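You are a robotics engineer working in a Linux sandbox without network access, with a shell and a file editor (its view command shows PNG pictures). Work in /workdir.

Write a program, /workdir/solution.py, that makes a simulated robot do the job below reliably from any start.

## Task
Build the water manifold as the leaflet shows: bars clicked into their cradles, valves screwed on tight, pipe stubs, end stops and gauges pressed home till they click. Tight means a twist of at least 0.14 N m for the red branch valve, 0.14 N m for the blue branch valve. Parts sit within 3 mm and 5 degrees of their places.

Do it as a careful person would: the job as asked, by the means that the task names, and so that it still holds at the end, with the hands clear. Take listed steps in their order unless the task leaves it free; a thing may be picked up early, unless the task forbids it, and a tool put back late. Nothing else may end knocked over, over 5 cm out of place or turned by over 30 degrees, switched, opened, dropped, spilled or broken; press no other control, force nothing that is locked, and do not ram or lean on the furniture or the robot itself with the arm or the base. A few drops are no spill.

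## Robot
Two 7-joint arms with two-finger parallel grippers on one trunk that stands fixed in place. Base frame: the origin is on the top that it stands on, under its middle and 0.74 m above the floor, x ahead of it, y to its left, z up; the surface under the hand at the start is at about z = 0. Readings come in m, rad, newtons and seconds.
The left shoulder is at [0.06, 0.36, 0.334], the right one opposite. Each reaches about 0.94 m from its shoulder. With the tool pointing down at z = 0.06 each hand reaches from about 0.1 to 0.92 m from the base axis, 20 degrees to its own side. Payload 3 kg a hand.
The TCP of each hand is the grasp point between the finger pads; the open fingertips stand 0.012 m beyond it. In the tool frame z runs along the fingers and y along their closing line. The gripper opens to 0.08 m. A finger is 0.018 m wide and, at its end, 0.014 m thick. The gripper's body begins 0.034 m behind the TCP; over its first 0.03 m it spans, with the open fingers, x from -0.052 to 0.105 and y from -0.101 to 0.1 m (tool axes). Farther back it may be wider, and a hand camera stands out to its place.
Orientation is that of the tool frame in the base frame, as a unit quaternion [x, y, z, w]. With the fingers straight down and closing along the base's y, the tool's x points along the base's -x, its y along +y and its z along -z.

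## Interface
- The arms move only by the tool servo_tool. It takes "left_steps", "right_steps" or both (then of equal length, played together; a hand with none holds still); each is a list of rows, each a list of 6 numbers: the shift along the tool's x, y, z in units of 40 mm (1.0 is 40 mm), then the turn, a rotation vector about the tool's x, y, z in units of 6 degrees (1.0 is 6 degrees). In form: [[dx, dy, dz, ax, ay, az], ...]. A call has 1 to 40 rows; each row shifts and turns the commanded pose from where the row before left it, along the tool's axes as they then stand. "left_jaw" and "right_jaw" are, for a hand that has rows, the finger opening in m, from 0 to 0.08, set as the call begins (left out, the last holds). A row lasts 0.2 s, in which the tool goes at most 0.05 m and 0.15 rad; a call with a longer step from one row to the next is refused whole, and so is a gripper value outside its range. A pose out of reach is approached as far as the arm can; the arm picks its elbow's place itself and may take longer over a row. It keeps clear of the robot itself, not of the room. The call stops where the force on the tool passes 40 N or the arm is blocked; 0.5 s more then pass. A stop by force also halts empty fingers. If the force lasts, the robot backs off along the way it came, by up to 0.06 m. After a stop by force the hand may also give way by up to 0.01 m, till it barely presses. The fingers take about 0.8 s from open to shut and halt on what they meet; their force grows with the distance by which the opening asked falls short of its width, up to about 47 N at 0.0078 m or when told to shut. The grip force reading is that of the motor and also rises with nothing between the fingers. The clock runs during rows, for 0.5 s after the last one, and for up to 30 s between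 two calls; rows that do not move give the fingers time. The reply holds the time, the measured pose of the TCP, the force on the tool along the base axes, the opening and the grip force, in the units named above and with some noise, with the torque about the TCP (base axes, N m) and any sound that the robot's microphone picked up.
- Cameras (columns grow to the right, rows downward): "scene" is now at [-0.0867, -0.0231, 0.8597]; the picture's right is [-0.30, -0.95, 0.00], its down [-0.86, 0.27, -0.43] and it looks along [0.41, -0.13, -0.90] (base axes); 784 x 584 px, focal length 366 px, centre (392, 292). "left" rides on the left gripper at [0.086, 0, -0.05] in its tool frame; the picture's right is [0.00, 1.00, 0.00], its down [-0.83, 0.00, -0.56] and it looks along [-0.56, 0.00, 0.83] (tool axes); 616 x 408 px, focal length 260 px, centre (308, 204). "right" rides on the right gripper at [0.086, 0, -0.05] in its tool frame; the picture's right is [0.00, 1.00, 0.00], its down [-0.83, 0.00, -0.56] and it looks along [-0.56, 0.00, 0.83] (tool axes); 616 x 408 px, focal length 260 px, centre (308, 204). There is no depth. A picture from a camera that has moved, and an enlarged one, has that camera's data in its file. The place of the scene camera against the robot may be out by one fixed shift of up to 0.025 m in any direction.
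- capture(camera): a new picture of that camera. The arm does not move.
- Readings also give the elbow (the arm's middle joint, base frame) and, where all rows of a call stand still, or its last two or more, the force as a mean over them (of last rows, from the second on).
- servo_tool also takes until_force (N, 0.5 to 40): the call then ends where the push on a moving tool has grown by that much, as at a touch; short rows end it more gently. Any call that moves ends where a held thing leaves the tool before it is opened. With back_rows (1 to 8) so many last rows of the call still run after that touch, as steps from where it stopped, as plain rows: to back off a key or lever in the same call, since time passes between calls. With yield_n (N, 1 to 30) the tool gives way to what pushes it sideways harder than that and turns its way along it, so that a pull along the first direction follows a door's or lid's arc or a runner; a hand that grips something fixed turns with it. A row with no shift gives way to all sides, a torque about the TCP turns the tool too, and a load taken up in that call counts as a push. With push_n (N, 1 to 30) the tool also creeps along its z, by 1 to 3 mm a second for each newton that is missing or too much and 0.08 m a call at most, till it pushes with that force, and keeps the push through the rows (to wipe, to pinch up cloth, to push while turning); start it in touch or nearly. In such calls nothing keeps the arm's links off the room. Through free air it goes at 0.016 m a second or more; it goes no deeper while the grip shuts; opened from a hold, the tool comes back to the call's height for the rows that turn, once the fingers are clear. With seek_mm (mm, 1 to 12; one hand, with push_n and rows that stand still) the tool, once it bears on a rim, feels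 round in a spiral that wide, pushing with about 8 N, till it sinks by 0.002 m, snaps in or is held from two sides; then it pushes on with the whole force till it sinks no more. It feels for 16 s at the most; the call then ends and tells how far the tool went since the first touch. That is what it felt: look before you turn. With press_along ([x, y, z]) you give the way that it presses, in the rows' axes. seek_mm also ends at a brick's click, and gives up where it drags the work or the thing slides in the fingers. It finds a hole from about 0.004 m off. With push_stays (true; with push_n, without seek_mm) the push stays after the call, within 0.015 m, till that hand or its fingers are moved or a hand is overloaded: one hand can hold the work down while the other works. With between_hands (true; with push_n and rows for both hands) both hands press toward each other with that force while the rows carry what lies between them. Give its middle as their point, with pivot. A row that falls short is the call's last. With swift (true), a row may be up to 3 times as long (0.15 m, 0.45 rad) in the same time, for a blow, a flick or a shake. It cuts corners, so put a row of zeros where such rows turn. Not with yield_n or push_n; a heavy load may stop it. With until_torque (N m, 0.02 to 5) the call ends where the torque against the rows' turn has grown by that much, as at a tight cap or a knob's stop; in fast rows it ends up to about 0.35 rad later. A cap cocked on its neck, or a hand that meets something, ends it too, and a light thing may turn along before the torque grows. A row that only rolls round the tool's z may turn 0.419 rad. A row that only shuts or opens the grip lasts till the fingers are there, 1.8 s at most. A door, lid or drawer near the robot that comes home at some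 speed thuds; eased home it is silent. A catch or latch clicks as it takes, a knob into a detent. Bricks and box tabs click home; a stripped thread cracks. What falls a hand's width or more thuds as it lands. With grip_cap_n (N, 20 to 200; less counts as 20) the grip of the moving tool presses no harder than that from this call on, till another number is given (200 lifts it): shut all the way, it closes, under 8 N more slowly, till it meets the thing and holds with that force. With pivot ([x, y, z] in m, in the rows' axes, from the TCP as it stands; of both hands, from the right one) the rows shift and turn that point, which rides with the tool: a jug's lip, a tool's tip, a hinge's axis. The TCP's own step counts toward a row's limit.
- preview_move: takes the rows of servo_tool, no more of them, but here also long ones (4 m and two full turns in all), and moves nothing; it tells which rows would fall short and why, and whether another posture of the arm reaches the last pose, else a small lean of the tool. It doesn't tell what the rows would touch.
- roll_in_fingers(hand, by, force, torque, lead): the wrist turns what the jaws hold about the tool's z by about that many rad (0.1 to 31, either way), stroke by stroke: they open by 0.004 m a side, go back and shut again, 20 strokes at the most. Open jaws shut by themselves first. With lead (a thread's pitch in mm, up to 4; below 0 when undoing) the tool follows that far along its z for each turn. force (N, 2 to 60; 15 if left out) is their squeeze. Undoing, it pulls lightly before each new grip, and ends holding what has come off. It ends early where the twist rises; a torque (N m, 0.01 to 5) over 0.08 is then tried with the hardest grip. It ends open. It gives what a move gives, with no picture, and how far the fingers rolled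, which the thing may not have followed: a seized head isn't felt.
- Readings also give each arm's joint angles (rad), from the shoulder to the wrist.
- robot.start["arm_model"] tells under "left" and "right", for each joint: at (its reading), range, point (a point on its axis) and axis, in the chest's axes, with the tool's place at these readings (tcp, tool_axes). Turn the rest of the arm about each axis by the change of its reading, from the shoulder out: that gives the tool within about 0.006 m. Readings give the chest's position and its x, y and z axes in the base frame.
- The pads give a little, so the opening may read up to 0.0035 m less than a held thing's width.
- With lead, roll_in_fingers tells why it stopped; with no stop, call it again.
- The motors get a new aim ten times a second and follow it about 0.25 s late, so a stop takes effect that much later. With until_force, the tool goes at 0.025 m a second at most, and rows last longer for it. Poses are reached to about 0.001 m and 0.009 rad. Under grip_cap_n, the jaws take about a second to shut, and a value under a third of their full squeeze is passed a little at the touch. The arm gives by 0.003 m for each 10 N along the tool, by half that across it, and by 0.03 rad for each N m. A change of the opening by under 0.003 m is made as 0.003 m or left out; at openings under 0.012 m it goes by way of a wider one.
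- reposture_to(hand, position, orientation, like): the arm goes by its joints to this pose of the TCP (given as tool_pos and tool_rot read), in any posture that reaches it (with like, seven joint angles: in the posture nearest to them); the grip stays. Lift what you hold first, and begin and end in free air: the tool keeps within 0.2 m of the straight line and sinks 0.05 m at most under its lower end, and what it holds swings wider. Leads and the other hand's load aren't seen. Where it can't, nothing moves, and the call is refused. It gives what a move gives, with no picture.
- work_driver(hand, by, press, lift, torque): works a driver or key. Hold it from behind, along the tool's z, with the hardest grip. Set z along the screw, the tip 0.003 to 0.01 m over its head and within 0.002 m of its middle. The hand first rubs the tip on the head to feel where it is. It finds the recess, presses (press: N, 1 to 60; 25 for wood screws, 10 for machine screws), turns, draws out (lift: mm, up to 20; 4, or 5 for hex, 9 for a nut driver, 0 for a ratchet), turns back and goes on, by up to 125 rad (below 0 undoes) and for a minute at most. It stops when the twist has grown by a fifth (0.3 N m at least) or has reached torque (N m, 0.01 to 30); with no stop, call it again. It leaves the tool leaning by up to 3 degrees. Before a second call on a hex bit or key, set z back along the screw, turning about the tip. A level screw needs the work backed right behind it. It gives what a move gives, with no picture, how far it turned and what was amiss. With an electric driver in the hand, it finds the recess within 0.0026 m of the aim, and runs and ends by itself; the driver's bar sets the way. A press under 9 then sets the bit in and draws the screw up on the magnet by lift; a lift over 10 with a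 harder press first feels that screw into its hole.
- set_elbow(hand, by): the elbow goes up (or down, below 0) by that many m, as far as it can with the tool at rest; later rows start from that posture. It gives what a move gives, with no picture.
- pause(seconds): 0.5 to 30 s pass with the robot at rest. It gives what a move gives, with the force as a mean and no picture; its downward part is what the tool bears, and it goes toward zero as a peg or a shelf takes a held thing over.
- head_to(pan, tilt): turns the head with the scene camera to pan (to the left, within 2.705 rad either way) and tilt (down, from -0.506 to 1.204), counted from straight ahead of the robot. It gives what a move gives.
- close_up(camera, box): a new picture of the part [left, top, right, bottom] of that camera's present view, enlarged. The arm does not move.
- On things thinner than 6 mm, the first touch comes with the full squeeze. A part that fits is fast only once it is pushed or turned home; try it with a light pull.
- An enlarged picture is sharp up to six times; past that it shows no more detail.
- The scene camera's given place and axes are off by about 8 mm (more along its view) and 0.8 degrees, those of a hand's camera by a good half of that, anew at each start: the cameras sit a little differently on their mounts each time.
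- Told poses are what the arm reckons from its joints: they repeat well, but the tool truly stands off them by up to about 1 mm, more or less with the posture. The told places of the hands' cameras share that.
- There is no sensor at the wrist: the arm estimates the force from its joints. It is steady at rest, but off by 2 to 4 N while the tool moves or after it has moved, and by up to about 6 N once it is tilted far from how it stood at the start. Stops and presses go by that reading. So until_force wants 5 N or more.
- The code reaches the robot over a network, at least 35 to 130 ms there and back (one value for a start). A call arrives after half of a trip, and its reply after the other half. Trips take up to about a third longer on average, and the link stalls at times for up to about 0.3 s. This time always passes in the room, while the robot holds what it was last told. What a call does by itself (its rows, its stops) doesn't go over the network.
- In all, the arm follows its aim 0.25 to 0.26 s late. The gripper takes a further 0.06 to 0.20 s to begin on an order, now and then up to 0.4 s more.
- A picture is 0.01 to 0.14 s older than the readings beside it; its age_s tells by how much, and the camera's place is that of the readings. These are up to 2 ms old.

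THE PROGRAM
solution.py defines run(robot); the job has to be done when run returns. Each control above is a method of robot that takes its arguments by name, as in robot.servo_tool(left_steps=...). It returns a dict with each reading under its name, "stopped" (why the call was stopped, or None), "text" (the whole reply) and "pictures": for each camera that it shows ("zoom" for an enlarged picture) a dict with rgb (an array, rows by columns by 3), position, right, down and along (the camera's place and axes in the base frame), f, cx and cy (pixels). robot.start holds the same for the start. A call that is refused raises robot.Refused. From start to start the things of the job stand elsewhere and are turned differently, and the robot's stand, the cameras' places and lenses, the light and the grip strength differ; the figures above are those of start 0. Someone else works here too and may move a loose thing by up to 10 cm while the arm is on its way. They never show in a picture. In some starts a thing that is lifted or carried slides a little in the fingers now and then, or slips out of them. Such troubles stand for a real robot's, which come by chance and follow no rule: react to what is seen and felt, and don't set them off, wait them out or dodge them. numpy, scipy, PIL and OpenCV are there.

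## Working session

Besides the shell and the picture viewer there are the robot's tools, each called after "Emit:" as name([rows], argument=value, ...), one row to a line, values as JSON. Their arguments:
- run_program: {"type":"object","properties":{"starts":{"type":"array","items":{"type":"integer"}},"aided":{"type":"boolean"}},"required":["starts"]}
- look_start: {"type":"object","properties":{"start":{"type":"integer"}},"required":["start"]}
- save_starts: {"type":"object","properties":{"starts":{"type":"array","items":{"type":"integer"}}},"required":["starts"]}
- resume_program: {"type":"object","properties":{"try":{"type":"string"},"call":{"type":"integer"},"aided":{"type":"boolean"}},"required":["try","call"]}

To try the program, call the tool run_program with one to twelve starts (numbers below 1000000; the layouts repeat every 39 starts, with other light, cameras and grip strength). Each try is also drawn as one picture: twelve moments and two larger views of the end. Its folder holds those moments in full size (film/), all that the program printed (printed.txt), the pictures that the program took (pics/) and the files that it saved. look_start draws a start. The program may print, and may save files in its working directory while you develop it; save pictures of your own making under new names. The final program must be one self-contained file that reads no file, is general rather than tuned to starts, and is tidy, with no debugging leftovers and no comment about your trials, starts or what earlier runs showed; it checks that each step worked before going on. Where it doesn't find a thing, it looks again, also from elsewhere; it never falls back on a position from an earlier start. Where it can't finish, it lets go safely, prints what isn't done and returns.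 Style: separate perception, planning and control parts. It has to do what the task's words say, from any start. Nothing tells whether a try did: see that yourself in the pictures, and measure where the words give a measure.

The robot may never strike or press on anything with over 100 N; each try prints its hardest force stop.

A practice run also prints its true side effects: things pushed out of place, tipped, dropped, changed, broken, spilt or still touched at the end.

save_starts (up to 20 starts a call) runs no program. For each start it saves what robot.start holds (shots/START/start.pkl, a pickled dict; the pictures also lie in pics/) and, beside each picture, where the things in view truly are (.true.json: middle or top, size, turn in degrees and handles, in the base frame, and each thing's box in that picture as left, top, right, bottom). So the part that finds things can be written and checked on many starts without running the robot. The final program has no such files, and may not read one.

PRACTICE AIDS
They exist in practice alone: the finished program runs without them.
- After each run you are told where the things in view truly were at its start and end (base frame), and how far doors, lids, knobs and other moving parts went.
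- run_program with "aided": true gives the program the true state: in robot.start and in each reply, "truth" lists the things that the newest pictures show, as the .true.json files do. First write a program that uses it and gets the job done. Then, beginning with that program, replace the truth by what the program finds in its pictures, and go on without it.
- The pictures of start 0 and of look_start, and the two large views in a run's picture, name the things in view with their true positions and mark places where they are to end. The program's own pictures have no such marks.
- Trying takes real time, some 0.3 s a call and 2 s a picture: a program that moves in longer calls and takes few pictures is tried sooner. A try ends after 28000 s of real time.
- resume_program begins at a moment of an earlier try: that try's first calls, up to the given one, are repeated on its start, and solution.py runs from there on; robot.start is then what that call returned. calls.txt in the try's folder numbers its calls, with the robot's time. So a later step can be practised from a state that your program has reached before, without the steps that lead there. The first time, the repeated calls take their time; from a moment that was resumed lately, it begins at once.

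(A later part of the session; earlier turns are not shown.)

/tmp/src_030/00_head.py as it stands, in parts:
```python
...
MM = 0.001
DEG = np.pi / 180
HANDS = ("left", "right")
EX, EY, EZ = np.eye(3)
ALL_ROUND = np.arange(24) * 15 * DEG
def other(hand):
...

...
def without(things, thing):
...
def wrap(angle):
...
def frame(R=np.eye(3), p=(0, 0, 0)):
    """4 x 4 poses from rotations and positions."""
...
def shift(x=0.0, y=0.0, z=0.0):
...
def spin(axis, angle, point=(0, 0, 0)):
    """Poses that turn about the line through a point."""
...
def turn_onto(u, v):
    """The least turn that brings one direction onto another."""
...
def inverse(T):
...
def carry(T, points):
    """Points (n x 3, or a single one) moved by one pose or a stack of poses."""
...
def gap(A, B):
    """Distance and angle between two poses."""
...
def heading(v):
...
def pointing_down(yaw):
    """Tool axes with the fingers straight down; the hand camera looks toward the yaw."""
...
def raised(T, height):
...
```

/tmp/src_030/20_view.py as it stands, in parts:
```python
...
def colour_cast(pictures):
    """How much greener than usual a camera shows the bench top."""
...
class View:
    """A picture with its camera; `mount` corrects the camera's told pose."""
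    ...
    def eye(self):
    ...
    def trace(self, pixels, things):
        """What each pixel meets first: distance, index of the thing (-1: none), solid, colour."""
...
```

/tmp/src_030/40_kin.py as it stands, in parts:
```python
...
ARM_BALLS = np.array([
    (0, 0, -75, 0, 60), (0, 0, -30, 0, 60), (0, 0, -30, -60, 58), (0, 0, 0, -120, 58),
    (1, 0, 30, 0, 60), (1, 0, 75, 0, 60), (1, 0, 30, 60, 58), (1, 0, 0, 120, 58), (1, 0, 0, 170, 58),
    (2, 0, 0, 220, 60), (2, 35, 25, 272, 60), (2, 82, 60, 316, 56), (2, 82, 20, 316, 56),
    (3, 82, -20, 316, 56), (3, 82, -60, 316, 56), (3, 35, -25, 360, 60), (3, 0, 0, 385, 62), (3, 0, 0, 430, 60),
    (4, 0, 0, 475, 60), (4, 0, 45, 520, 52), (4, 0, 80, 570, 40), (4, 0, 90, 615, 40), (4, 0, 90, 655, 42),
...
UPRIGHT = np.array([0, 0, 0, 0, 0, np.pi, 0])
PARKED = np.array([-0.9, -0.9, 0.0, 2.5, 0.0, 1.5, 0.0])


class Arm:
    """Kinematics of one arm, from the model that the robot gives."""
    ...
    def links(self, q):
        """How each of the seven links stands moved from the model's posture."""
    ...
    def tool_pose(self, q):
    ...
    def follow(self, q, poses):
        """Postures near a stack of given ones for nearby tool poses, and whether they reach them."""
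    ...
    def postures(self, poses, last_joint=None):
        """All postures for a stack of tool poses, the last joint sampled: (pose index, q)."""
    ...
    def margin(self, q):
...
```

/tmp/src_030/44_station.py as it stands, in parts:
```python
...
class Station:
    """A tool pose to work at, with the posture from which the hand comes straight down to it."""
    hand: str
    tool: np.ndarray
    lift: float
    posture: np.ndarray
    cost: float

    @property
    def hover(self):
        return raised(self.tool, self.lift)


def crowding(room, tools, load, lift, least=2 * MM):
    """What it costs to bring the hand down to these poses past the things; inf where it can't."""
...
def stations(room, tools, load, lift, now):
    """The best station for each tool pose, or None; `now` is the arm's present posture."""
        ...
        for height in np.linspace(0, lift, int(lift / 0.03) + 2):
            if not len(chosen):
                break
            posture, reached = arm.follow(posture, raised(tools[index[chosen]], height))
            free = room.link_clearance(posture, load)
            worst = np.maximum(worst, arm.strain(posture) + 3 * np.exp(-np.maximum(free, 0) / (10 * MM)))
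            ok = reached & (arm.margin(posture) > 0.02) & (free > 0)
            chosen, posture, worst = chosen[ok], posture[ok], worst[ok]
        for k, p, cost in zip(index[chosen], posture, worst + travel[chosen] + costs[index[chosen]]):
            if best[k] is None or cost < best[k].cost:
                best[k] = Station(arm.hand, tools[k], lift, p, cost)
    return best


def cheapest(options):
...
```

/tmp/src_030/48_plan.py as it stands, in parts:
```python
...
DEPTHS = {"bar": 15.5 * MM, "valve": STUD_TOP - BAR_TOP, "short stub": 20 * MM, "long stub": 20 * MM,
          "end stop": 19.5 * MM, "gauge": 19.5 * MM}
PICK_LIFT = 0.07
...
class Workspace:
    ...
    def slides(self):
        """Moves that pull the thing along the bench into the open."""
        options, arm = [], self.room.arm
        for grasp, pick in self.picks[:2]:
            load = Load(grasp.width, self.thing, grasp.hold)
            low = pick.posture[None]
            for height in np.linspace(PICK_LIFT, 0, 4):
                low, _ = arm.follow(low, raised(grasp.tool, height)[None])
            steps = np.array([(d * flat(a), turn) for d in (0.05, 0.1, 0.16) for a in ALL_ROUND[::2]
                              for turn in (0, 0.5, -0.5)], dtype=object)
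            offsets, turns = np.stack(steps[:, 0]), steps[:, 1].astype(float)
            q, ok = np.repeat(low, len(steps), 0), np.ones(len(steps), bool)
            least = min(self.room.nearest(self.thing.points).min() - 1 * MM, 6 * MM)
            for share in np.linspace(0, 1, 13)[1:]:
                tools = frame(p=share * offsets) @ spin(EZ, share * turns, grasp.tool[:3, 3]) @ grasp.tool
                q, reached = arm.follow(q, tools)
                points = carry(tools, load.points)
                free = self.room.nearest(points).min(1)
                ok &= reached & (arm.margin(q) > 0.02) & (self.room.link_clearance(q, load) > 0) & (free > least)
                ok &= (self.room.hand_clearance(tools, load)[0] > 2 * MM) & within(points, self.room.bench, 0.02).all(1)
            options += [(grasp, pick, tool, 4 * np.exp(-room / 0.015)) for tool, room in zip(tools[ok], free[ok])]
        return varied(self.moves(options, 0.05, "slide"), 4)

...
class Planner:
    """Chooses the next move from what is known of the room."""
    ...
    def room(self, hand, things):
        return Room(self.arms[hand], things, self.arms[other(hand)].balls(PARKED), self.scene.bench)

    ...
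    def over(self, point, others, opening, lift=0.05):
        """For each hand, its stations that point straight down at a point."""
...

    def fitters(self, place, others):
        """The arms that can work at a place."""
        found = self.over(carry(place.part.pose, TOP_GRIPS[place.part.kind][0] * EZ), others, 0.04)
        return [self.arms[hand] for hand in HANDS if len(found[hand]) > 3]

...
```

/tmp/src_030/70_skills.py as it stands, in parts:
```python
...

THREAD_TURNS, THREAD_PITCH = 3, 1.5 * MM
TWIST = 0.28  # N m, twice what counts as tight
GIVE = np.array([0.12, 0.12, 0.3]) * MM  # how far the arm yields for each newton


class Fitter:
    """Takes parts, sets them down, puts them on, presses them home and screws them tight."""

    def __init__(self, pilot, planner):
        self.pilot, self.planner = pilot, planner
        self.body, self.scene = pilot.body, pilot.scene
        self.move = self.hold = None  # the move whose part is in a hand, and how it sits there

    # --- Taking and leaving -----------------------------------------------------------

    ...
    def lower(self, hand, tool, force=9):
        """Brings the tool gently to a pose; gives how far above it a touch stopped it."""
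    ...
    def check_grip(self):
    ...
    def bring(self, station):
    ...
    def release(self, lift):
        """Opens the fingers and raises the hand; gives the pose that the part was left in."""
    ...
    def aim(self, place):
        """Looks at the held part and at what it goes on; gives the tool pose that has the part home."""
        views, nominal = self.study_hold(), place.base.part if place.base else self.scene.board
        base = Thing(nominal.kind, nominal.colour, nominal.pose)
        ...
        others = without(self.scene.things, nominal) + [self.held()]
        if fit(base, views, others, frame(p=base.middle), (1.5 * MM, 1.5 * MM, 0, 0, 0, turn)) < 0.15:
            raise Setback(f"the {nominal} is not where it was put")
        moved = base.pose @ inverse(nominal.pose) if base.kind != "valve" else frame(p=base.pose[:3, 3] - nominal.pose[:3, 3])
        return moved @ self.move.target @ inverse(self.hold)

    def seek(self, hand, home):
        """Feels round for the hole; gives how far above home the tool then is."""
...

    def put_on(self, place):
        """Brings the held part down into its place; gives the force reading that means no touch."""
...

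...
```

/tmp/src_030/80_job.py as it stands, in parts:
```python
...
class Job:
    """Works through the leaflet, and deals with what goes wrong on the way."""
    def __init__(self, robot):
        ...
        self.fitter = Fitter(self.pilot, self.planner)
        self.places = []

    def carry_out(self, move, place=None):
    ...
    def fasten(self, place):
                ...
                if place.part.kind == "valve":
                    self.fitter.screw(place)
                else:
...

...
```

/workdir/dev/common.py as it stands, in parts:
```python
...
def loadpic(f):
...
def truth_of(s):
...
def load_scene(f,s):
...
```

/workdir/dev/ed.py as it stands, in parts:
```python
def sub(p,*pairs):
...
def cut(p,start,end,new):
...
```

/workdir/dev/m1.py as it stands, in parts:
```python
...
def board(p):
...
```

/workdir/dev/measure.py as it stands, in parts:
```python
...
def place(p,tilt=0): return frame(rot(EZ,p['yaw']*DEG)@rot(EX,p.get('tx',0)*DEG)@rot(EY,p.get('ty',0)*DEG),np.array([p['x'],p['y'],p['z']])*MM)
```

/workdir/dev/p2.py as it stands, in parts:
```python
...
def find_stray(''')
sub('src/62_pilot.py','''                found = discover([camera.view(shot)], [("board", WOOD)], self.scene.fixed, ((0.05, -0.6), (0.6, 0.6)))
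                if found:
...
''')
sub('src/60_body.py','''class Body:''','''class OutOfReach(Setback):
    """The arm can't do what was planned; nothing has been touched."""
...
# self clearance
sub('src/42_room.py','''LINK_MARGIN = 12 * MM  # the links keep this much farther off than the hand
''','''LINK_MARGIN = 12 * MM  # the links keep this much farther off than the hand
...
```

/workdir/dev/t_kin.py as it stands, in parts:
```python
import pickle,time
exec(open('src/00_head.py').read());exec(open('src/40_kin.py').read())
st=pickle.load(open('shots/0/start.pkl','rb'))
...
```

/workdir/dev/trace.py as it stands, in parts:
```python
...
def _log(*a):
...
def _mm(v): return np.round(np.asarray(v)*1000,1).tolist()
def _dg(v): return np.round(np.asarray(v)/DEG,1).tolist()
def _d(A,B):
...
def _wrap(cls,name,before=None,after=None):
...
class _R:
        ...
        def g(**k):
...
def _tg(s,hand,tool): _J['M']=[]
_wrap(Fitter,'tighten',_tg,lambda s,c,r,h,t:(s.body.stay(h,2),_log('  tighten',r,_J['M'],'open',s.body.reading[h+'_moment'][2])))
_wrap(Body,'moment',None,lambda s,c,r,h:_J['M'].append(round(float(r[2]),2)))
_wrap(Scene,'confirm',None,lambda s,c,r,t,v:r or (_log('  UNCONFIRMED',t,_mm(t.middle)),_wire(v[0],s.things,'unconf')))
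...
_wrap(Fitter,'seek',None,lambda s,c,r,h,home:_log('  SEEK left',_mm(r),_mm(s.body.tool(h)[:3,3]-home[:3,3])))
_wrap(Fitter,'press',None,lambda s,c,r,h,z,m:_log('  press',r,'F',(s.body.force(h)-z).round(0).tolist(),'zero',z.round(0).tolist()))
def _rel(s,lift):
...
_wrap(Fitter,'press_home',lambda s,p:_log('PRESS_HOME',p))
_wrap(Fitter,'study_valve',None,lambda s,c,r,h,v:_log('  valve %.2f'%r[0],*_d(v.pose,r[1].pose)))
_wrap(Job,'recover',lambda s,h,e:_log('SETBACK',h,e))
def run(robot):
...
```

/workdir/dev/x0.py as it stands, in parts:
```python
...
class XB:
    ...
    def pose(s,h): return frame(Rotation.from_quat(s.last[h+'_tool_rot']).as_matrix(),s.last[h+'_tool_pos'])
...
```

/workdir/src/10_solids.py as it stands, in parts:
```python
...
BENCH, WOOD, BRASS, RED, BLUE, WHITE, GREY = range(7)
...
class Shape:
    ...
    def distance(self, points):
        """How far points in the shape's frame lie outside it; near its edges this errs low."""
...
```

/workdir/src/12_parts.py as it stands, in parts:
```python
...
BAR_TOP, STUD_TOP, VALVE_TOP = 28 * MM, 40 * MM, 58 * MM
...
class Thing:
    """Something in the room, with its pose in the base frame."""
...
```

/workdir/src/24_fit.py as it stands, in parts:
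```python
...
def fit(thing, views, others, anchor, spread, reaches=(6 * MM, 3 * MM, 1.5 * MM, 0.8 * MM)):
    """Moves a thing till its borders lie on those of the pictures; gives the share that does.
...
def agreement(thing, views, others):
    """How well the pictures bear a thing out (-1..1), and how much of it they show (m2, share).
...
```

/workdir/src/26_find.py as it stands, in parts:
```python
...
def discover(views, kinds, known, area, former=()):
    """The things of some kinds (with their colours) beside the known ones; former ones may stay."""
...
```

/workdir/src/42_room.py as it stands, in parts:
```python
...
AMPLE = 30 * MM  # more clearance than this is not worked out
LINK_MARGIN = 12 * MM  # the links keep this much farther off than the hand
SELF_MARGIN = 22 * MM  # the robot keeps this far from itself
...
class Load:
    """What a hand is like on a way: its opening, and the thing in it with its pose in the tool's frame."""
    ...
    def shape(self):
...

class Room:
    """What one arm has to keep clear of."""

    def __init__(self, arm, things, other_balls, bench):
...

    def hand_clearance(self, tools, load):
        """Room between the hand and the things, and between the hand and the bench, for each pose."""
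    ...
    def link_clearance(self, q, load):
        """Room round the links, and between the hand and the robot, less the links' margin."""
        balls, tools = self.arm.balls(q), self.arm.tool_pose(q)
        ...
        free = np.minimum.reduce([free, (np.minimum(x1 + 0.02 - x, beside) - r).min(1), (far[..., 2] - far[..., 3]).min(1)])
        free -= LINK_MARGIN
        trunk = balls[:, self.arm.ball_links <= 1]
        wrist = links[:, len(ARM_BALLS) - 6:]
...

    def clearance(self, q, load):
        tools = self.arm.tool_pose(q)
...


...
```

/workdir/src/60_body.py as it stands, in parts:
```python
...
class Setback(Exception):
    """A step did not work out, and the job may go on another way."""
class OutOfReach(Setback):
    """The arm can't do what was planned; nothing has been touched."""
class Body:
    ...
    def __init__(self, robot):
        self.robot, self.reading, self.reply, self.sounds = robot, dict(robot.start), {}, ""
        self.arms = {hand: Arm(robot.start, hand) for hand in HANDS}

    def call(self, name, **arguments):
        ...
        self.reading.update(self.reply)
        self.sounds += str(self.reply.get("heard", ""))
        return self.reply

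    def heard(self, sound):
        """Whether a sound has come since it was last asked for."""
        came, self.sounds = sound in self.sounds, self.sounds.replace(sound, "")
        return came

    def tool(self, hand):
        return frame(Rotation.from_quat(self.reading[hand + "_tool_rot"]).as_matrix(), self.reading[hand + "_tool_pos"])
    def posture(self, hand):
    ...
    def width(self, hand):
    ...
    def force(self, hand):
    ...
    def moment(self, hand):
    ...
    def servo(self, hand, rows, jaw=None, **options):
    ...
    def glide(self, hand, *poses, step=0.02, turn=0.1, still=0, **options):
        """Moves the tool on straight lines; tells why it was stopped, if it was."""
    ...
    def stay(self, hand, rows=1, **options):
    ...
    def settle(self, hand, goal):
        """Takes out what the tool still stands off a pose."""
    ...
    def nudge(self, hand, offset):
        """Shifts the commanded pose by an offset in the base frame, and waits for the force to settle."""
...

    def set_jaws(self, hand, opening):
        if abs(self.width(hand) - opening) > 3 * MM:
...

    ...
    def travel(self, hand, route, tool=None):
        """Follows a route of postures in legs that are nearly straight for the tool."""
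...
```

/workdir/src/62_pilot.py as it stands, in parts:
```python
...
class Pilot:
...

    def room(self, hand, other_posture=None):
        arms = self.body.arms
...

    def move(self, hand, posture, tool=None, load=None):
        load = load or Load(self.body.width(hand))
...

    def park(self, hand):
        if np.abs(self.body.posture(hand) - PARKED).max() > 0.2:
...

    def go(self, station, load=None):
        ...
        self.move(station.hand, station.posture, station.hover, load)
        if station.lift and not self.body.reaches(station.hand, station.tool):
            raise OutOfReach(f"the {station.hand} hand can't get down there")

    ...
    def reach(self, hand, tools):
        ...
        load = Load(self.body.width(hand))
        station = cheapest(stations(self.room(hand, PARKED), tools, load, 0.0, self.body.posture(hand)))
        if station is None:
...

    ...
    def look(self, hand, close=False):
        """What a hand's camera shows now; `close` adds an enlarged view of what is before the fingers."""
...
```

```bash
cd /workdir; cat > dev/p3.py <<'E'
from ed import *
sub('src/60_body.py','''        self.robot, self.reading, self.reply, self.sounds = robot, dict(robot.start), {}, ""
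''','''        self.robot, self.reading, self.reply = robot, dict(robot.start), {}
        self.clicks = 0  # how many things have been heard to click home, less those heard to pop out
''','''        self.sounds += str(self.reply.get("heard", ""))
''','''        heard = str(self.reply.get("heard", ""))
        self.clicks += heard.count("snap") - heard.count("pop")
''','''    def heard(self, sound):
        """Whether a sound has come since it was last asked for."""
        came, self.sounds = sound in self.sounds, self.sounds.replace(sound, "")
        return came

''','','''    def set_jaws(''','''    def roll(self, hand, angle, offset=None):
        """Rolls the tool about its z: swiftly, or slowly with a small shift (base frame) on the way."""
        n = int(abs(angle) / (0.4 if offset is None else 0.12)) + 1
        along = np.zeros(3) if offset is None else offset @ self.tool(hand)[:3, :3]
        return self.servo(hand, [[*along / (n * 40 * MM), 0.0, 0.0, angle / (n * 6 * DEG)]] * n)["stopped"]

    def set_jaws(''')
sub('src/48_plan.py','''    def fitters(self, place, others):''','''    def free_roll(self, station, opening):
        """How far a hand can roll back and on at a station, by its last joint alone."""
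        room, load = self.room(station.hand, self.scene.things), Load(opening)
        arm, q, rolls = room.arm, station.posture[None], np.arange(-33, 34) * 10 * DEG
        for height in (station.lift / 2, 0):
            q, _ = arm.follow(q, raised(station.tool, height)[None])
        q = q + np.outer(rolls, np.eye(7)[6] * (arm.axes[6] @ arm.tool[:3, 2]))
        clear = (q[:, 6] > arm.low[6] + 0.15) & (q[:, 6] < arm.high[6] - 0.15)
        clear[clear] = room.link_clearance(q[clear], load) > 0
        clear[clear] = np.isfinite(crowding(room, station.tool @ spin(EZ, rolls[clear]), load, station.lift))
        back, on = (np.argmin(np.r_[side, False]) for side in (clear[32::-1], clear[34:]))
        return rolls[33 - back], rolls[33 + on]

    def turning_station(self, point, opening):
        """A station over a point where a hand has room to roll, with that room; None if there is none."""
        options = [(station, *self.free_roll(station, opening)) for found in self.over(point, self.scene.things, opening).values()
                   for station in sorted(found, key=lambda s: s.cost)[:12:2]]
        options = [o for o in options if o[2] - o[1] > 115 * DEG] or [o for o in options if o[2] - o[1] > 65 * DEG]
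        return min(options, key=lambda o: o[0].cost + 10 / (o[2] - o[1]), default=None)

    def fitters(self, place, others):''')
cut('src/70_skills.py','THREAD_TURNS, THREAD_PITCH','class Fitter','''THREAD_TURNS, THREAD_PITCH = 3, 1.5 * MM
GIVE = np.array([0.12, 0.12, 0.3]) * MM  # how far the arm yields for each newton
TOUCH = 6  # N, a force that is surely more than the reading's error
WEIGHTS = {"bar": 5.5, "valve": 2.0}  # N; the other parts weigh next to nothing


''')
sub('src/70_skills.py','''"""Takes parts, sets them down, puts them on, presses them home and screws them tight."""''','''"""Takes parts, sets them down, puts them on and presses them home."""''',
'''        if fit(base, views, others, frame(p=base.middle), (1.5 * MM, 1.5 * MM, 0, 0, 0, turn)) < 0.15:
            raise Setback(f"the {nominal} is not where it was put")
''','''        if fit(base, views, others, frame(p=base.middle), (1.5 * MM, 1.5 * MM, 0, 0, 0, turn)) < 0.15:
            base.pose = nominal.pose
            score, _, shown = agreement(base, views, others)
            if place.base and score < -0.3 and shown > 0.2:
                raise Setback(f"the {nominal} is not where it was put")
''')
cut('src/70_skills.py','    def put_on(self, place):',None,'''    def feel_down(self, hand, zero, lowest):
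        """Lowers the tool in short steps, giving way sideways, till it bears on something; gives its height."""
        body = self.body
        for _ in range(int((body.tool(hand)[2, 3] - lowest) / (3 * MM)) + 1):
            excess = body.force(hand) - zero
            sideways = GIVE[:2] * excess[:2] * (np.linalg.norm(excess[:2]) > 4)
            if excess[2] > TOUCH or body.nudge(hand, (*sideways, -3 * MM)):
                break
        return body.tool(hand)[2, 3]

    def put_on(self, place):
        """Brings the held part into its place; gives the force reading of no touch, and how high the part still is."""
        body, hand, kind = self.body, self.move.hand, place.part.kind
        depth, rests = DEPTHS[kind], THREAD_TURNS * THREAD_PITCH if kind == "valve" else 1 * MM
        sunk = depth - 3 * MM if kind == "bar" else (depth + rests) / 2
        self.bring(self.move.drop)
        for _ in range(3):
            for height in (18 * MM, 5 * MM):
                home = self.aim(place)
                if gap(home, self.move.drop.tool)[1] > 20 * DEG:
                    raise Setback(f"the {place.part} has turned in the fingers")
                body.glide(hand, raised(home, depth + height), step=0.008, still=2, until_force=12)
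            body.settle(hand, raised(home, depth + 5 * MM))
            body.nudge(hand, -2 * MM * EZ)
            zero = body.force(hand)
            above = self.feel_down(hand, zero, home[2, 3] + rests - 5 * MM) - home[2, 3]
            if above > sunk:
                above = self.seek(hand, home)
            self.check_grip()
            if above < sunk:
                return zero, above
            self.lift(hand, depth + 0.015 - above)
        raise Setback(f"the {place.part} does not go in")

    def bear(self, hand, zero, wanted, clicks=np.inf):
        """Makes the hand press down with a force, giving way sideways, unless so many clicks are in before."""
        for _ in range(5):
            excess = self.body.force(hand) - zero - wanted * EZ
            settled = abs(excess[2]) < 2 and np.linalg.norm(excess[:2]) < 4
            if settled or self.body.clicks >= clicks or self.body.nudge(hand, GIVE * excess):
                break

    def press(self, hand, zero, clicks, most=34):
        """Presses down harder and harder till so many clicks are in, and tells whether they are."""
        for wanted in np.linspace(12, most - zero[2], 6):
            self.bear(hand, zero, wanted, clicks)
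        return self.body.clicks >= clicks

    def shuffle(self, hand, zero, along):
        """Slides the held bar lengthwise till it meets an end wall, so that its other end drops off the opposite one."""
        self.bear(hand, zero, 4)
        for way in [1] * 5 + [-1] * 10:
            if self.body.nudge(hand, way * 1 * MM * along) or way * (zero - self.body.force(hand)) @ along > 10:
                self.body.nudge(hand, -way * 1.5 * MM * along)
                break

    def mount(self, place):
        """Puts the held part on; one that clicks is then done."""
        hand, lift, kind = self.move.hand, self.move.drop.lift, place.part.kind
        clicks = self.body.clicks + (kind != "valve")
        zero, above = self.put_on(place)
        if kind == "bar" and (above > 3 * MM or not self.press(hand, zero, clicks)):
            self.shuffle(hand, zero, place.part.pose[:3, 0])
        place.done = self.press(hand, zero, clicks) and kind != "valve"
        self.bear(hand, zero, WEIGHTS.get(kind, 0) + 4)
        self.scene.mounted.append(place.part)
        self.release(lift)

    def press_home(self, part):
        """Presses on a mounted part with the shut fingers, and tells whether something clicked."""
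        body, top = self.body, carry(part.pose, part.shape.corners[:, 2].max() * EZ) + 12 * MM * EZ
        station = cheapest(itertools.chain(*self.planner.over(top + 8 * MM * EZ, self.scene.things, 0.0).values()))
        if station is None:
            raise OutOfReach(f"no hand gets over the {part}")
        hand, clicks = station.hand, body.clicks + 1
        self.go(station, 0.0)
        self.lower(hand, raised(station.tool, 4 * MM))
        body.nudge(hand, -2 * MM * EZ)
        zero = body.force(hand)
        if self.feel_down(hand, zero, top[2] - 6 * MM) > top[2] - 5 * MM and not self.press(hand, zero, clicks, 37):
            body.nudge(hand, -3 * MM * EZ)
        self.lift(hand, 0.06)
        return body.clicks >= clicks

    def go(self, station, opening):
        """Takes an empty hand to a station, which is shunned from then on if that fails."""
        self.planner.shunned.append(station)
        self.body.set_jaws(station.hand, opening)
        self.pilot.go(station)
        self.planner.shunned.pop()


class Screwer:
    """Screws valves down, stroke by stroke, by the flats of their necks.

    A tight valve forces the jaws apart as they turn on. That is felt, and it keeps the twist within bounds.
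    """
    HEIGHT, OPENING = VALVE_TOP + 4 * MM, 36 * MM
    SQUEEZE, LEAN = 28, 1.5 * MM  # N in the grip; how far the hand is pushed down against the arm's give
    FLATS, LEG = 60 * DEG, 20 * DEG

    def __init__(self, fitter):
        self.fitter, self.body, self.pilot, self.scene = fitter, fitter.body, fitter.pilot, fitter.scene

    def study(self, hand, valve, roll):
        """A valve on its stud as the hand above it sees it, before and after a roll, and how well it fits."""
        views, rated = self.pilot.look(hand, close=True)[1:], []
        self.body.roll(hand, roll)
        views += self.pilot.look(hand, close=True)[1:]
        others = without(self.scene.things, valve)
        for yaw in ALL_ROUND[::2]:
            seen = Thing(valve.kind, valve.colour, valve.pose @ shift(z=2 * MM) @ spin(EZ, yaw))
            rated.append((agreement(seen, views, others)[0], seen))
        seen = max(rated, key=lambda r: r[0])[1]
        fit(seen, views, others, seen.pose, (1 * MM, 1 * MM, 3 * MM, 0, 0, 0.3))
        return seen, agreement(seen, views, others)[0]

    def stroke(self, hand, legs):
        """Grips a valve and turns it, following it down and sideways; gives the legs made, and whether it's tight."""
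        body, free, widths, tight = self.body, self.body.tool(hand)[:3, 3], [], False
        sinks = THREAD_PITCH * self.LEG / (2 * np.pi)
        body.stay(hand, jaw=0.0, grip_cap_n=self.SQUEEZE)
        body.nudge(hand, -self.LEAN * EZ)
        while len(widths) < legs and not tight:
            widths.append(body.width(hand))
            pulled = (body.tool(hand)[:3, 3] - free) * (1, 1, 0)
            free = free + pulled
            if body.roll(hand, self.LEG, pulled - sinks * EZ):
                break
            tight = body.width(hand) > min(widths) + 0.5 * MM
        body.stay(hand, jaw=self.OPENING, grip_cap_n=200)
        body.nudge(hand, (self.LEAN + len(widths) * sinks) * EZ)
        return len(widths), tight

    def screw(self, place):
        """Turns a valve down its thread and tight."""
        body, valve = self.body, place.part
        found = self.fitter.planner.turning_station(carry(valve.pose, self.HEIGHT * EZ), self.OPENING)
        if found is None:
            raise OutOfReach(f"no hand has room to turn the {valve}")
        station, back, on = found
        hand, across = station.hand, min(on - back, np.pi)
        self.fitter.go(station, self.OPENING)
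        body.roll(hand, back + across)
        seen, score = self.study(hand, valve, -across)
        if score < 0.4:
            raise Setback(f"the {valve} is not on its stud")
        square = (heading(body.tool(hand)[:3, 0]) - heading(seen.pose[:3, 0])) % self.FLATS
        body.roll(hand, square)
        tool = frame(body.tool(hand)[:3, :3], (*seen.pose[:2, 3], station.tool[2, 3]))
        tool = turn_onto(tool[:3, 2], -EZ)[:3, :3] @ tool[:3, :3], tool[:3, 3]
        tool = frame(*tool)
        if self.fitter.lower(hand, tool) > 2 * MM:
            raise Setback(f"something is in the way to the {valve}")
        body.settle(hand, tool)
        roll, turned, tight = back + square, 0.0, False
        while turned < 2 * np.pi * (THREAD_TURNS + 1) and not tight:
            legs, tight = self.stroke(hand, int((on - roll) / self.LEG))
            roll, turned = roll + legs * self.LEG, turned + legs * self.LEG
            if not tight:
                returns = (roll - back) // self.FLATS * self.FLATS
                body.roll(hand, -returns)
                roll -= returns
        self.fitter.lift(hand, 0.05)
        place.done = tight
''')
sub('src/80_job.py','''        self.places = []
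''','''        self.screwer = Screwer(self.fitter)
        self.places = []
''','self.fitter.screw(place)','self.screwer.screw(place)')
s=open('/workdir/dev/trace.py').read()
s='\n'.join(l for l in s.split('\n') if not any(k in l for k in ("def _tg","'tighten'","'moment',None","'study_valve'")))
s=s.replace("_wrap(Fitter,'press',None,lambda s,c,r,h,z,m:_log('  press',r,","_wrap(Fitter,'press',None,lambda s,c,r,h,z,*m:_log('  press',r,")
s=s.replace("_wrap(Job,'recover'",'''_wrap(Screwer,'study',None,lambda s,c,r,h,v,a:_log('  valve %.2f'%r[1],*_d(v.pose,r[0].pose)))
_wrap(Screwer,'screw',lambda s,p:_log('SCREW',p.part,_mm(p.part.pose[:3,3])),lambda s,c,r,p:_log('  screwed',p.done))
_wrap(Planner,'turning_station',None,lambda s,c,r,*a:_log('  turning',r and (r[0].hand,_dg(r[1:]),round(r[0].cost,1))))
_wrap(Fitter,'put_on',None,lambda s,c,r,p:_log('  on: above',_mm(r[1]),'F',(s.body.force(s.move.hand)-r[0]).round(1).tolist()))
_wrap(Fitter,'shuffle',None,lambda s,c,r,h,z,a:_log('  SHUFFLE',_mm(s.body.tool(h)[:3,3]-_J['home'][:3,3])))
_wrap(Body,'reaches',None,lambda s,c,r,h,g:r or _log('  NO REACH',h,_mm(g[:3,3]),s.posture(h).tolist()))
def _sw(s,c,r,h,q,*a):
    if np.abs(s.posture(h)-q).max()>.3: _log('  POSTURE OFF',h,q.round(2).tolist(),s.posture(h).round(2).tolist())
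_wrap(Body,'swing',None,_sw)
_C=open('calls.pkl','wb')
def _call(s,c,r,name,**k):
    pickle.dump((_J['n'],name,k,{a:b for a,b in r.items() if a not in('pictures','text')}),_C);_C.flush()
_wrap(Body,'call',None,_call)
_wrap(Job,'recover\'''')
s=s.replace("_wrap(Job,'recover',lambda s,h,e:_log('SETBACK',h,e))","_wrap(Job,'recover',lambda s,h,e:_log('SETBACK',h,e,'w',s.body.width(h)))")
open('/workdir/dev/trace.py','w').write(s)
E
cd dev; python3 p3.py; cat > x3.py <<'E'
_ls=leaflet_steps
def leaflet_steps(b): return [p for p in _ls(b) if p.part.colour==BLUE and p.part.kind in('bar','valve')]
def _grip_tight(job,place):
    """hand down on a tight valve, square to the lever; jaws open"""
    S=job.screwer;body=job.body;valve=place.part
    station,back,on=job.planner.turning_station(carry(valve.pose,S.HEIGHT*EZ),S.OPENING);hand=station.hand;across=min(on-back,np.pi)
    job.fitter.go(station,S.OPENING);body.roll(hand,back+across);seen,score=S.study(hand,valve,-across)
    sq=(heading(body.tool(hand)[:3,0])-heading(seen.pose[:3,0]))%S.FLATS+S.FLATS;body.roll(hand,sq)
    tool=frame(pointing_down(heading(-body.tool(hand)[:3,0])),(*seen.pose[:2,3],station.tool[2,3]));job.fitter.lower(hand,tool);body.settle(hand,tool)
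    free=body.tool(hand)[:3,3];body.stay(hand,2);z=body.force(hand);body.stay(hand,jaw=0.0);body.stay(hand,2);body.nudge(hand,(body.tool(hand)[:3,3]-free)*(1,1,0))
    return hand,z
def _undo(job,place):
    body=job.body;hand,z=_grip_tight(job,place);out=[];h0=heading(body.tool(hand)[:3,0]);m0=body.moment(hand)[2]
    for a in [.7]*12+[-.7]*30:
        body.servo(hand,[[0,0,0,0,0,a/6]]+[[0.]*6]*2);out.append((round(-wrap(heading(body.tool(hand)[:3,0])-h0)/DEG,1),round(body.moment(hand)[2]-m0,2),round(body.width(hand)*1e3,1)))
    _log('UNDO',[tuple(map(float,o)) for o in out]);body.stay(hand,jaw=.036);job.fitter.lift(hand,.05)
def _pops(job,place):
    body=job.body;ax=job.scene.board.pose[:3,:3]
    for name,way,step in (('along',ax[:,1],.4),('across',ax[:,0],.3),('-across',-ax[:,0],.3),('up',EZ,.6)):
        hand,z=_grip_tight(job,place);c=body.clicks;p0=body.tool(hand)[:3,3];out=[];k=0
        for k in range(1,16):
            body.nudge(hand,way*step*MM);out.append((round(float((body.tool(hand)[:3,3]-p0)@way*1e3),1),round(float((z-body.force(hand))@way),1)))
            if body.clicks<c or abs(out[-1][1])>22: break
        popped=body.clicks<c;body.nudge(hand,-way*step*MM*k);back=body.clicks-c;body.stay(hand,jaw=.036);job.fitter.lift(hand,.05)
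        _log('POP',name,popped,out,'after return',back,'after release',body.clicks-c)
        if body.clicks<c: _log('  re-press',job.fitter.press_home(place.part))
_w=Job.work
def _work(s):
    _w(s);v=s.places[1:]
    if all(p.done for p in v): _undo(s,v[0]);_pops(s,v[1]);_undo(s,v[2]);_undo(s,v[1])
Job.work=_work
E
cd ..; bash dev/mkt.sh dev/x3.py; cat > /tmp/a.py <<'E'
import sys;sys.path.insert(0,'/workdir/dev')
from t_plan import *
for s in (0,1,26,12):
    arms,sc=load_scene('runs/030_start%d/scene.pkl'%s,s);P=Planner(arms,sc,lambda h:PARKED);pl=leaflet_steps(sc.board)
    sc.mounted=[p.part for p in pl[:8]];sc.loose=[t for t in sc.loose if t.kind not in('bar','valve')]
    for p in pl[2:8]:
        t0=time.time();r=P.turning_station(carry(p.part.pose,.062*EZ),.036);print(s,p.part.pose[:2,3],r and (r[0].hand,np.degrees(r[1:]),round(r[0].cost,1)),round(time.time()-t0,1))
E
python3 /tmp/a.py
```

```text
0 [ 0.361 -0.229] ('left', array([-40., 260.]), np.float64(2.4)) 1.1
0 [ 0.361 -0.149] ('right', array([-230.,   70.]), np.float64(2.2)) 0.7
0 [ 0.361 -0.069] ('right', array([-240.,   60.]), np.float64(2.3)) 0.7
0 [ 0.267 -0.229] ('left', array([-190.,  110.]), np.float64(2.7)) 0.6
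0 [ 0.267 -0.149] ('left', array([-30., 270.]), np.float64(2.4)) 0.7
0 [ 0.267 -0.069] ('left', array([-40., 260.]), np.float64(2.3)) 0.6
1 [ 0.361 -0.331] ('left', array([-40., 260.]), np.float64(3.2)) 0.7
1 [ 0.36  -0.251] ('left', array([-40., 260.]), np.float64(2.4)) 0.8
1 [ 0.36  -0.171] ('right', array([-230.,   70.]), np.float64(2.4)) 0.7
1 [ 0.266 -0.331] ('right', array([-170.,  100.]), np.float64(9.9)) 0.7
1 [ 0.266 -0.251] ('left', array([-200.,  100.]), np.float64(3.3)) 1.0
1 [ 0.266 -0.171] ('left', array([-30., 270.]), np.float64(2.4)) 0.7
26 [ 0.314 -0.279] ('left', array([-190.,  110.]), np.float64(2.9)) 0.8
26 [ 0.314 -0.199] ('left', array([-220.,   90.]), np.float64(2.4)) 0.7
26 [ 0.314 -0.119] ('left', array([-40., 260.]), np.float64(2.4)) 0.6
26 [ 0.22 -0.28] None 0.2
26 [ 0.22 -0.2 ] ('left', array([-160.,  140.]), np.float64(3.1)) 0.9
26 [ 0.219 -0.12 ] ('left', array([-110.,  190.]), np.float64(2.7)) 0.7
12 [ 0.363 -0.23 ] ('left', array([-40., 260.]), np.float64(2.4)) 0.6
12 [ 0.363 -0.15 ] ('right', array([-230.,   70.]), np.float64(2.2)) 0.7
12 [ 0.363 -0.07 ] ('right', array([-240.,   60.]), np.float64(2.3)) 0.6
12 [ 0.269 -0.23 ] ('left', array([-190.,  110.]), np.float64(2.7)) 0.7
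12 [ 0.269 -0.15 ] ('left', array([-30., 270.]), np.float64(2.4)) 0.7
12 [ 0.269 -0.07 ] ('left', array([-40., 260.]), np.float64(2.3)) 0.6
```

```bash
cd /workdir; cat > /tmp/a.py <<'E'
import sys;sys.path.insert(0,'/workdir/dev')
from t_plan import *
out=[]
for s in range(39):
    b=[t for t in truth_of(s) if 'board' in t['name']]
    st=pickle.load(open('shots/%d/start.pkl'%s,'rb'));a=Arm(st,'right')
    out.append('%d:%s'%(s,b[0]['centre'][:2] if b else None))
print(' '.join(out)); print(a.foot)
s=26
arms,sc=load_scene('runs/030_start%d/scene.pkl'%s,s);P=Planner(arms,sc,lambda h:PARKED);pl=leaflet_steps(sc.board)
sc.mounted=[p.part for p in pl[:8]];sc.loose=[t for t in sc.loose if t.kind not in('bar','valve')]
pt=carry(pl[5].part.pose,.062*EZ);yaws=np.arange(72)*5*DEG
for h in HANDS:
    room=P.room(h,sc.things);tools=frame(pointing_down(yaws),pt)
    print(h,(room.hand_clearance(tools,Load(.036))[0]*1e3).round().astype(int).tolist())
    print([(int(y/DEG),round(t.cost,1)) for y,t in zip(yaws,stations(room,tools,Load(.036),.05,PARKED)) if t])
E
python3 /tmp/a.py
```

```text
0:None 1:None 2:None 3:None 4:None 5:None 6:None 7:None 8:None 9:None 10:None 11:None 12:None 13:None 14:None 15:None 16:None 17:None 18:None 19:None 20:None 21:None 22:None 23:None 24:None 25:None 26:None 27:None 28:None 29:None 30:None 31:None 32:None 33:None 34:None 35:None 36:None 37:None 38:None
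[ 0.06 -0.36  0.  ]
left [-9, -12, -10, -8, -5, -3, -4, -6, -8, -10, -11, -6, -3, 4, 5, 4, -2, -7, -11, -15, -18, -20, -17, -20, -20, -21, -20, -16, -14, -10, -4, 0, 5, 5, 5, 6, 6, 6, 5, 5, 5, 5, 5, 5, 5, 5, 5, 5, 5, 5, 5, 4, -2, -7, -11, -15, -18, -20, -17, -20, -20, -21, -20, -16, -14, -10, -4, 0, 5, 5, 1, -4]
[]
right [-9, -12, -10, -8, -5, -3, -4, -6, -8, -10, -11, -6, -3, 3, 5, 4, -2, -8, -11, -15, -18, -20, -17, -20, -20, -21, -20, -17, -14, -10, -4, 0, 5, 5, 5, 6, 6, 6, 5, 5, 5, 5, 5, 5, 5, 5, 5, 5, 5, 5, 5, 4, -2, -8, -11, -15, -18, -20, -17, -20, -20, -21, -20, -17, -14, -10, -4, 0, 5, 5, 1, -4]
[]
```

```bash
cd /workdir; cat > /tmp/a.py <<'E'
import sys;sys.path.insert(0,'/workdir/dev')
from t_plan import *
for f in sorted(glob.glob('v/scene*.pkl')):
    print(f[7:-4],[(t[2][:2,3]*1e3).round().tolist() for t in pickle.load(open(f,'rb')) if t[0]=='board'],end='; ')
print()
s=26
arms,sc=load_scene('runs/030_start%d/scene.pkl'%s,s);P=Planner(arms,sc,lambda h:PARKED);pl=leaflet_steps(sc.board)
sc.mounted=[p.part for p in pl[:8]];sc.loose=[t for t in sc.loose if t.kind not in('bar','valve')]
pt=carry(pl[5].part.pose,.062*EZ);yaws=np.array([160,180,205,230,250])*DEG
for h in HANDS:
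    room=P.room(h,sc.things);arm=room.arm;load=Load(.036)
    for y in yaws:
        i,q=arm.postures(frame(pointing_down(y),pt)[None]);q=q[arm.margin(q)>.03]
        if not len(q): print(h,y/DEG,'none');continue
        f=room.link_clearance(q,load);k=f.argmax();q=q[k:k+1]
        balls=arm.balls(q)[0];tools=arm.tool_pose(q)[0];trunk=balls[arm.ball_links<=1];oth=room.other_balls;links=balls[:-6];wrist=links[len(ARM_BALLS)-6:]
        d=lambda a,b:(np.linalg.norm(a[:,None,:3]-b[None,:,:3],axis=-1)-a[:,None,3]-b[None,:,3])
        hd=lambda b:load.shape.distance(carry(inverse(tools),b[:,:3]))-b[:,3]
        am=lambda D:(round(D.min()*1e3),tuple(map(int,np.unravel_index(D.argmin(),D.shape))))
        print(h,round(y/DEG),len(f),round(f[k]*1e3),q[0],'wrist-trunk',am(d(wrist,trunk)),'links-other',am(d(links,oth)),'hand-trunk',am(hd(trunk)),'hand-other',am(hd(oth)))
E
python3 /tmp/a.py; ls shots/0 shots/0/pics
```

```text
0 [[314.0, -149.0]]; 1 [[313.0, -251.0]]; 10 [[315.0, -249.0]]; 11 [[313.0, -150.0]]; 12 [[316.0, -150.0]]; 13 [[315.0, -250.0]]; 2 [[315.0, -101.0]]; 3 [[314.0, -249.0]]; 4 [[316.0, 250.0]]; 5 [[316.0, -149.0]]; 6 [[315.0, -149.0]]; 7 [[314.0, -247.0]]; 8 [[316.0, -248.0]]; 9 [[316.0, -250.0]]; 
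left 160 19 -26 [ 1.117  0.636  0.23   1.775 -0.199  0.754 -2.042] wrist-trunk (384, (1, 8)) links-other (-4, (27, 5)) hand-trunk (314, (8,)) hand-other (44, (3,))
left 180 19 -26 [ 1.1    0.638  0.248  1.774 -0.215  0.756 -1.683] wrist-trunk (383, (1, 8)) links-other (-4, (27, 5)) hand-trunk (387, (8,)) hand-other (49, (3,))
left 205 24 -26 [-2.112 -0.651 -2.814  1.771 -0.285  0.766 -1.204] wrist-trunk (382, (0, 8)) links-other (-4, (27, 5)) hand-trunk (383, (8,)) hand-other (53, (5,))
left 230 19 -26 [ 1.159  0.63   0.183  1.776 -0.158  0.75  -0.845] wrist-trunk (384, (1, 8)) links-other (-4, (27, 5)) hand-trunk (282, (8,)) hand-other (53, (5,))
left 250 19 -26 [ 1.142  0.632  0.202  1.776 -0.175  0.751 -0.486] wrist-trunk (384, (1, 8)) links-other (-4, (27, 5)) hand-trunk (276, (2,)) hand-other (48, (3,))
right 160 28 -20 [-0.709 -0.127  1.035  2.888 -2.804 -0.336  0.352] wrist-trunk (2, (4, 5)) links-other (323, (11, 11)) hand-trunk (44, (3,)) hand-other (293, (10,))
right 180 28 -20 [-0.718 -0.13   1.04   2.889 -2.797 -0.337 -0.008] wrist-trunk (2, (4, 5)) links-other (323, (11, 11)) hand-trunk (49, (3,)) hand-other (310, (10,))
right 205 28 -19 [ 1.62  -0.122 -1.02   2.887  2.821 -0.335  0.471] wrist-trunk (3, (4, 0)) links-other (377, (11, 11)) hand-trunk (40, (2,)) hand-other (346, (11,))
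right 230 28 -18 [-0.687 -0.121  1.019  2.886 -2.823 -0.335 -0.845] wrist-trunk (4, (4, 5)) links-other (325, (11, 11)) hand-trunk (53, (5,)) hand-other (308, (5,))
right 250 28 -19 [-0.696 -0.124  1.026  2.887 -2.815 -0.335 -1.204] wrist-trunk (3, (4, 5)) links-other (324, (11, 11)) hand-trunk (48, (3,)) hand-other (276, (10,))
shots/0:
pics
start.pkl

shots/0/pics:
000_left.json
000_left.png
000_left.true.json
000_right.json
000_right.png
000_right.true.json
000_scene.json
000_scene.png
000_scene.true.json
```

```bash
cd /workdir; cat > /tmp/a.py <<'E'
import sys;sys.path.insert(0,'/workdir/dev')
from t_plan import *
for s in range(39):
    p=loadpic('shots/%d/pics/000_scene'%s);v=View(p,cast=colour_cast([p]))
    b=discover([v],[("board",WOOD)],[],((0.05,-0.5),(0.55,0.5)))
    print(s,[(t.pose[:2,3]*1e3).round().astype(int).tolist()+[round(heading(t.pose[:3,0])/DEG)] for t in b],end='; ',flush=True)
E
timeout 500 python3 /tmp/a.py
```

```text
0 [[314, -136, 0]]; 1 [[302, -247, 0]]; 2 [[322, -116, 0]]; 3 [[313, -237, 1]]; 4 [[307, 243, 1]]; 5 [[328, -159, 0]]; 6 [[319, -139, 0]]; 7 [[317, -237, 0]]; 8 [[329, -261, 0]]; 9 [[309, -262, 0]]; 10 [[316, -260, 0]]; 11 [[323, -142, 0]]; 12 [[352, -151, 0]]; 13 [[308, -262, 0]]; 14 [[311, -151, 0]]; 15 [[302, -76, 0]]; 16 [[280, -190, 0]]; 17 [[306, -131, -1]]; 18 [[311, -233, 0]]; 19 [[326, 56, -1]]; 20 [[316, -141, 1]]; 21 [[329, 249, 0]]; 22 [[322, -252, 0]]; 23 [[326, -127, 0]]; 24 [[312, -254, 0]]; 25 [[325, -260, 0]]; 26 [[259, -189, 1]]; 27 [[300, -260, 0]]; 28 [[308, -260, 0]]; 29 [[294, -270, -1]]; 30 [[274, -224, 0]]; 31 [[274, -196, 1]]; 32 [[319, -273, 0]]; 33 [[340, -146, 0]]; 34 [[324, 243, 0]]; 35 [[318, -271, 0]]; 36 [[337, -273, 0]]; 37 [[334, -266, 0]]; 38 [[313, -134, 0]]; 
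```

```bash
cd /workdir; cat > dev/p4.py <<'E'
from ed import *
sub('src/40_kin.py','''PARKED = np.array([-0.9, -0.9, 0.0, 2.5, 0.0, 1.5, 0.0])
''','''# Postures that are out of the other arm's way; in each, the shoulder bulges to another side.
PARKS = np.array([(-0.9, -0.9, 0.0, 2.5, 0.0, 1.5, 0.0), (-2.1, -0.45, 0.0, 2.5, 0.0, 1.1, 0.0)])
''')
sub('src/42_room.py','''    """What one arm has to keep clear of."""
''','''    """What one arm has to keep clear of; the other arm may stand in any of several postures."""
''')
cut('src/42_room.py','''        trunk = balls[:, self.arm.ball_links <= 1]''','''    def clearance(self, q, load):''','''        from_other = np.full(len(q), -np.inf)
        for theirs in self.other_balls:
            near = from_other < AMPLE
            if near.any():
                from_other[near] = np.maximum(from_other[near], apart(links[near], tools[near], load, theirs[None]))
        from_trunk = apart(links[:, len(ARM_BALLS) - 6:], tools, load, balls[:, self.arm.ball_links <= 1])
        return np.minimum.reduce([free - LINK_MARGIN, from_other, from_trunk])

''')
sub('src/42_room.py','''        free -= LINK_MARGIN
''','','''"""Room round the links, and between the hand and the robot, less the links' margin."""''','''"""Room round the links, and between the hand and the robot, less the margins."""''',
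'''class Room:''','''def apart(links, tools, load, theirs):
    """Room that an arm's links, hand and load have from other balls of the robot, less the margins."""
    spans = np.linalg.norm(links[:, :, None, :3] - theirs[:, None, :, :3], axis=-1)
    free = (spans - links[:, :, None, 3] - theirs[:, None, :, 3]).min((1, 2)) - SELF_MARGIN
    middles = ((theirs[..., :3] - tools[:, None, :3, 3]) @ tools[:, :3, :3]).reshape(-1, 3)
    distance = load.shape.distance(middles) - SELF_MARGIN
    if load.thing:
        distance = np.minimum(distance, load.thing.shape.distance(carry(inverse(load.hold), middles)) - LINK_MARGIN)
    return np.minimum(free, (distance.reshape(len(tools), -1) - theirs[..., 3]).min(1))


class Room:''')
sub('src/44_station.py','''    """A tool pose to work at, with the posture from which the hand comes straight down to it."""
    hand: str
    tool: np.ndarray
    lift: float
    posture: np.ndarray
''','''    """A tool pose to work at, the posture there, and the one from which the hand comes straight down."""
    hand: str
    tool: np.ndarray
    lift: float
    low: np.ndarray
    posture: np.ndarray
''','''        for k, p, cost in zip(index[chosen], posture, worst + travel[chosen] + costs[index[chosen]]):
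''','''        for k, low, high, cost in zip(index[chosen], q[chosen], posture, worst + travel[chosen] + costs[index[chosen]]):
''','Station(arm.hand, tools[k], lift, p, cost)','Station(arm.hand, tools[k], lift, low, high, cost)')
sub('src/48_plan.py','balls(PARKED)','balls(PARKS)','''            low = pick.posture[None]
            for height in np.linspace(PICK_LIFT, 0, 4):
                low, _ = arm.follow(low, raised(grasp.tool, height)[None])
''','','np.repeat(low, len(steps), 0)','np.tile(pick.low, (len(steps), 1))',
'''        arm, q, rolls = room.arm, station.posture[None], np.arange(-33, 34) * 10 * DEG
        for height in (station.lift / 2, 0):
            q, _ = arm.follow(q, raised(station.tool, height)[None])
        q = q + np.outer(''','''        arm, rolls = room.arm, np.arange(-60, 61) * 5 * DEG
        q = station.low + np.outer(''','''(clear[32::-1], clear[34:]))
        return rolls[33 - back], rolls[33 + on]''','''(clear[59::-1], clear[61:]))
        return rolls[60 - back], rolls[60 + on]''',
'''        options = [o for o in options if o[2] - o[1] > 115 * DEG] or [o for o in options if o[2] - o[1] > 65 * DEG]
        return min(options,''','''        return min((o for o in options if o[2] - o[1] > 79 * DEG),''','[:12:2]','[:9:2]')
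cut('src/62_pilot.py','    def room(self, hand, other_posture','    def move(','''    def room(self, hand, other_postures=None):
        arms = self.body.arms
        postures = self.body.posture(other(hand))[None] if other_postures is None else other_postures
        return Room(arms[hand], self.scene.things + self.scene.unseen, arms[other(hand)].balls(postures), self.scene.bench)

''')
cut('src/62_pilot.py','    def park(self, hand):','        if station.lift and','''    def park(self, hand, posture=PARKS[0]):
        if np.abs(self.body.posture(hand) - posture).max() > 0.2:
            self.move(hand, posture)

    def make_room(self, station, load):
        """Parks the other arm in the nearest posture that leaves room at a station."""
        def room_left(park):
            free = self.room(station.hand, park[None]).link_clearance(np.array([station.low, station.posture]), load)
            return min(free.min(), 10 * MM)
        idle = other(station.hand)
        self.park(idle, max(sorted(PARKS, key=lambda park: np.abs(park - self.body.posture(idle)).max()), key=room_left))

    def go(self, station, load=None):
        load = load or Load(self.body.width(station.hand))
        self.make_room(station, load)
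        self.move(station.hand, station.posture, station.hover, load)
''')
sub('src/62_pilot.py','self.room(hand, PARKED)','self.room(hand, PARKS)')
open('/workdir/dev/common.py','a').write("PARKED=PARKS[0]\n")
E
cd dev; python3 p4.py; cd ..; cat > /tmp/a.py <<'E'
import sys;sys.path.insert(0,'/workdir/dev')
from t_plan import *
for s in (26,1):
    arms,sc=load_scene('runs/030_start%d/scene.pkl'%s,s);P=Planner(arms,sc,lambda h:PARKED);pl=leaflet_steps(sc.board)
    sc.mounted=[p.part for p in pl[:8]];sc.loose=[t for t in sc.loose if t.kind not in('bar','valve')]
    for p in pl[5:7]:
        t0=time.time();r=P.turning_station(carry(p.part.pose,.062*EZ),.036);print(s,p.part.pose[:2,3],r and (r[0].hand,np.degrees(r[1:]),round(r[0].cost,1),r[0].low),round(time.time()-t0,1))
for q in PARKS:
    b=arms['right'].balls(q);print(arms['right'].tool_pose(q)[:3,3],arms['right'].tool_pose(q)[:3,2],(b[:,:3]-b[:,3:]).min(0),(b[:,:3]+b[:,3:]).max(0))
    for h in HANDS: print(P.room(h,sc.things).clearance(q[None],Load(.08)))
E
python3 /tmp/a.py
```

```text
26 [ 0.22 -0.28] ('left', array([-30.,  65.]), np.float64(3.8), array([ 1.013,  0.655,  0.346,  1.77 , -0.302,  0.769, -0.845])) 0.8
26 [ 0.22 -0.2 ] ('left', array([-145.,  165.]), np.float64(2.6), array([ 0.913,  0.47 ,  0.377,  2.095, -0.289,  0.626, -0.606])) 1.0
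1 [ 0.266 -0.331] ('left', array([-50., 120.]), np.float64(3.7), array([ 0.678,  1.021,  0.842,  1.416, -0.812,  1.07 , -1.204])) 1.1
1 [ 0.266 -0.251] ('left', array([-210.,   95.]), np.float64(2.5), array([ 1.082,  0.589,  0.176,  1.843, -0.148,  0.722, -1.803])) 1.0
[ 0.238 -0.584  0.463] [ 0.026 -0.033 -0.999] [-0.165 -0.676  0.156] [ 0.341 -0.113  0.757]
[0.03]
[0.03]
[-0.143 -0.707  0.343] [ 0.004  0.007 -1.   ] [-0.253 -0.793  0.156] [ 0.2   -0.217  0.758]
[-0.041]
[0.03]
```

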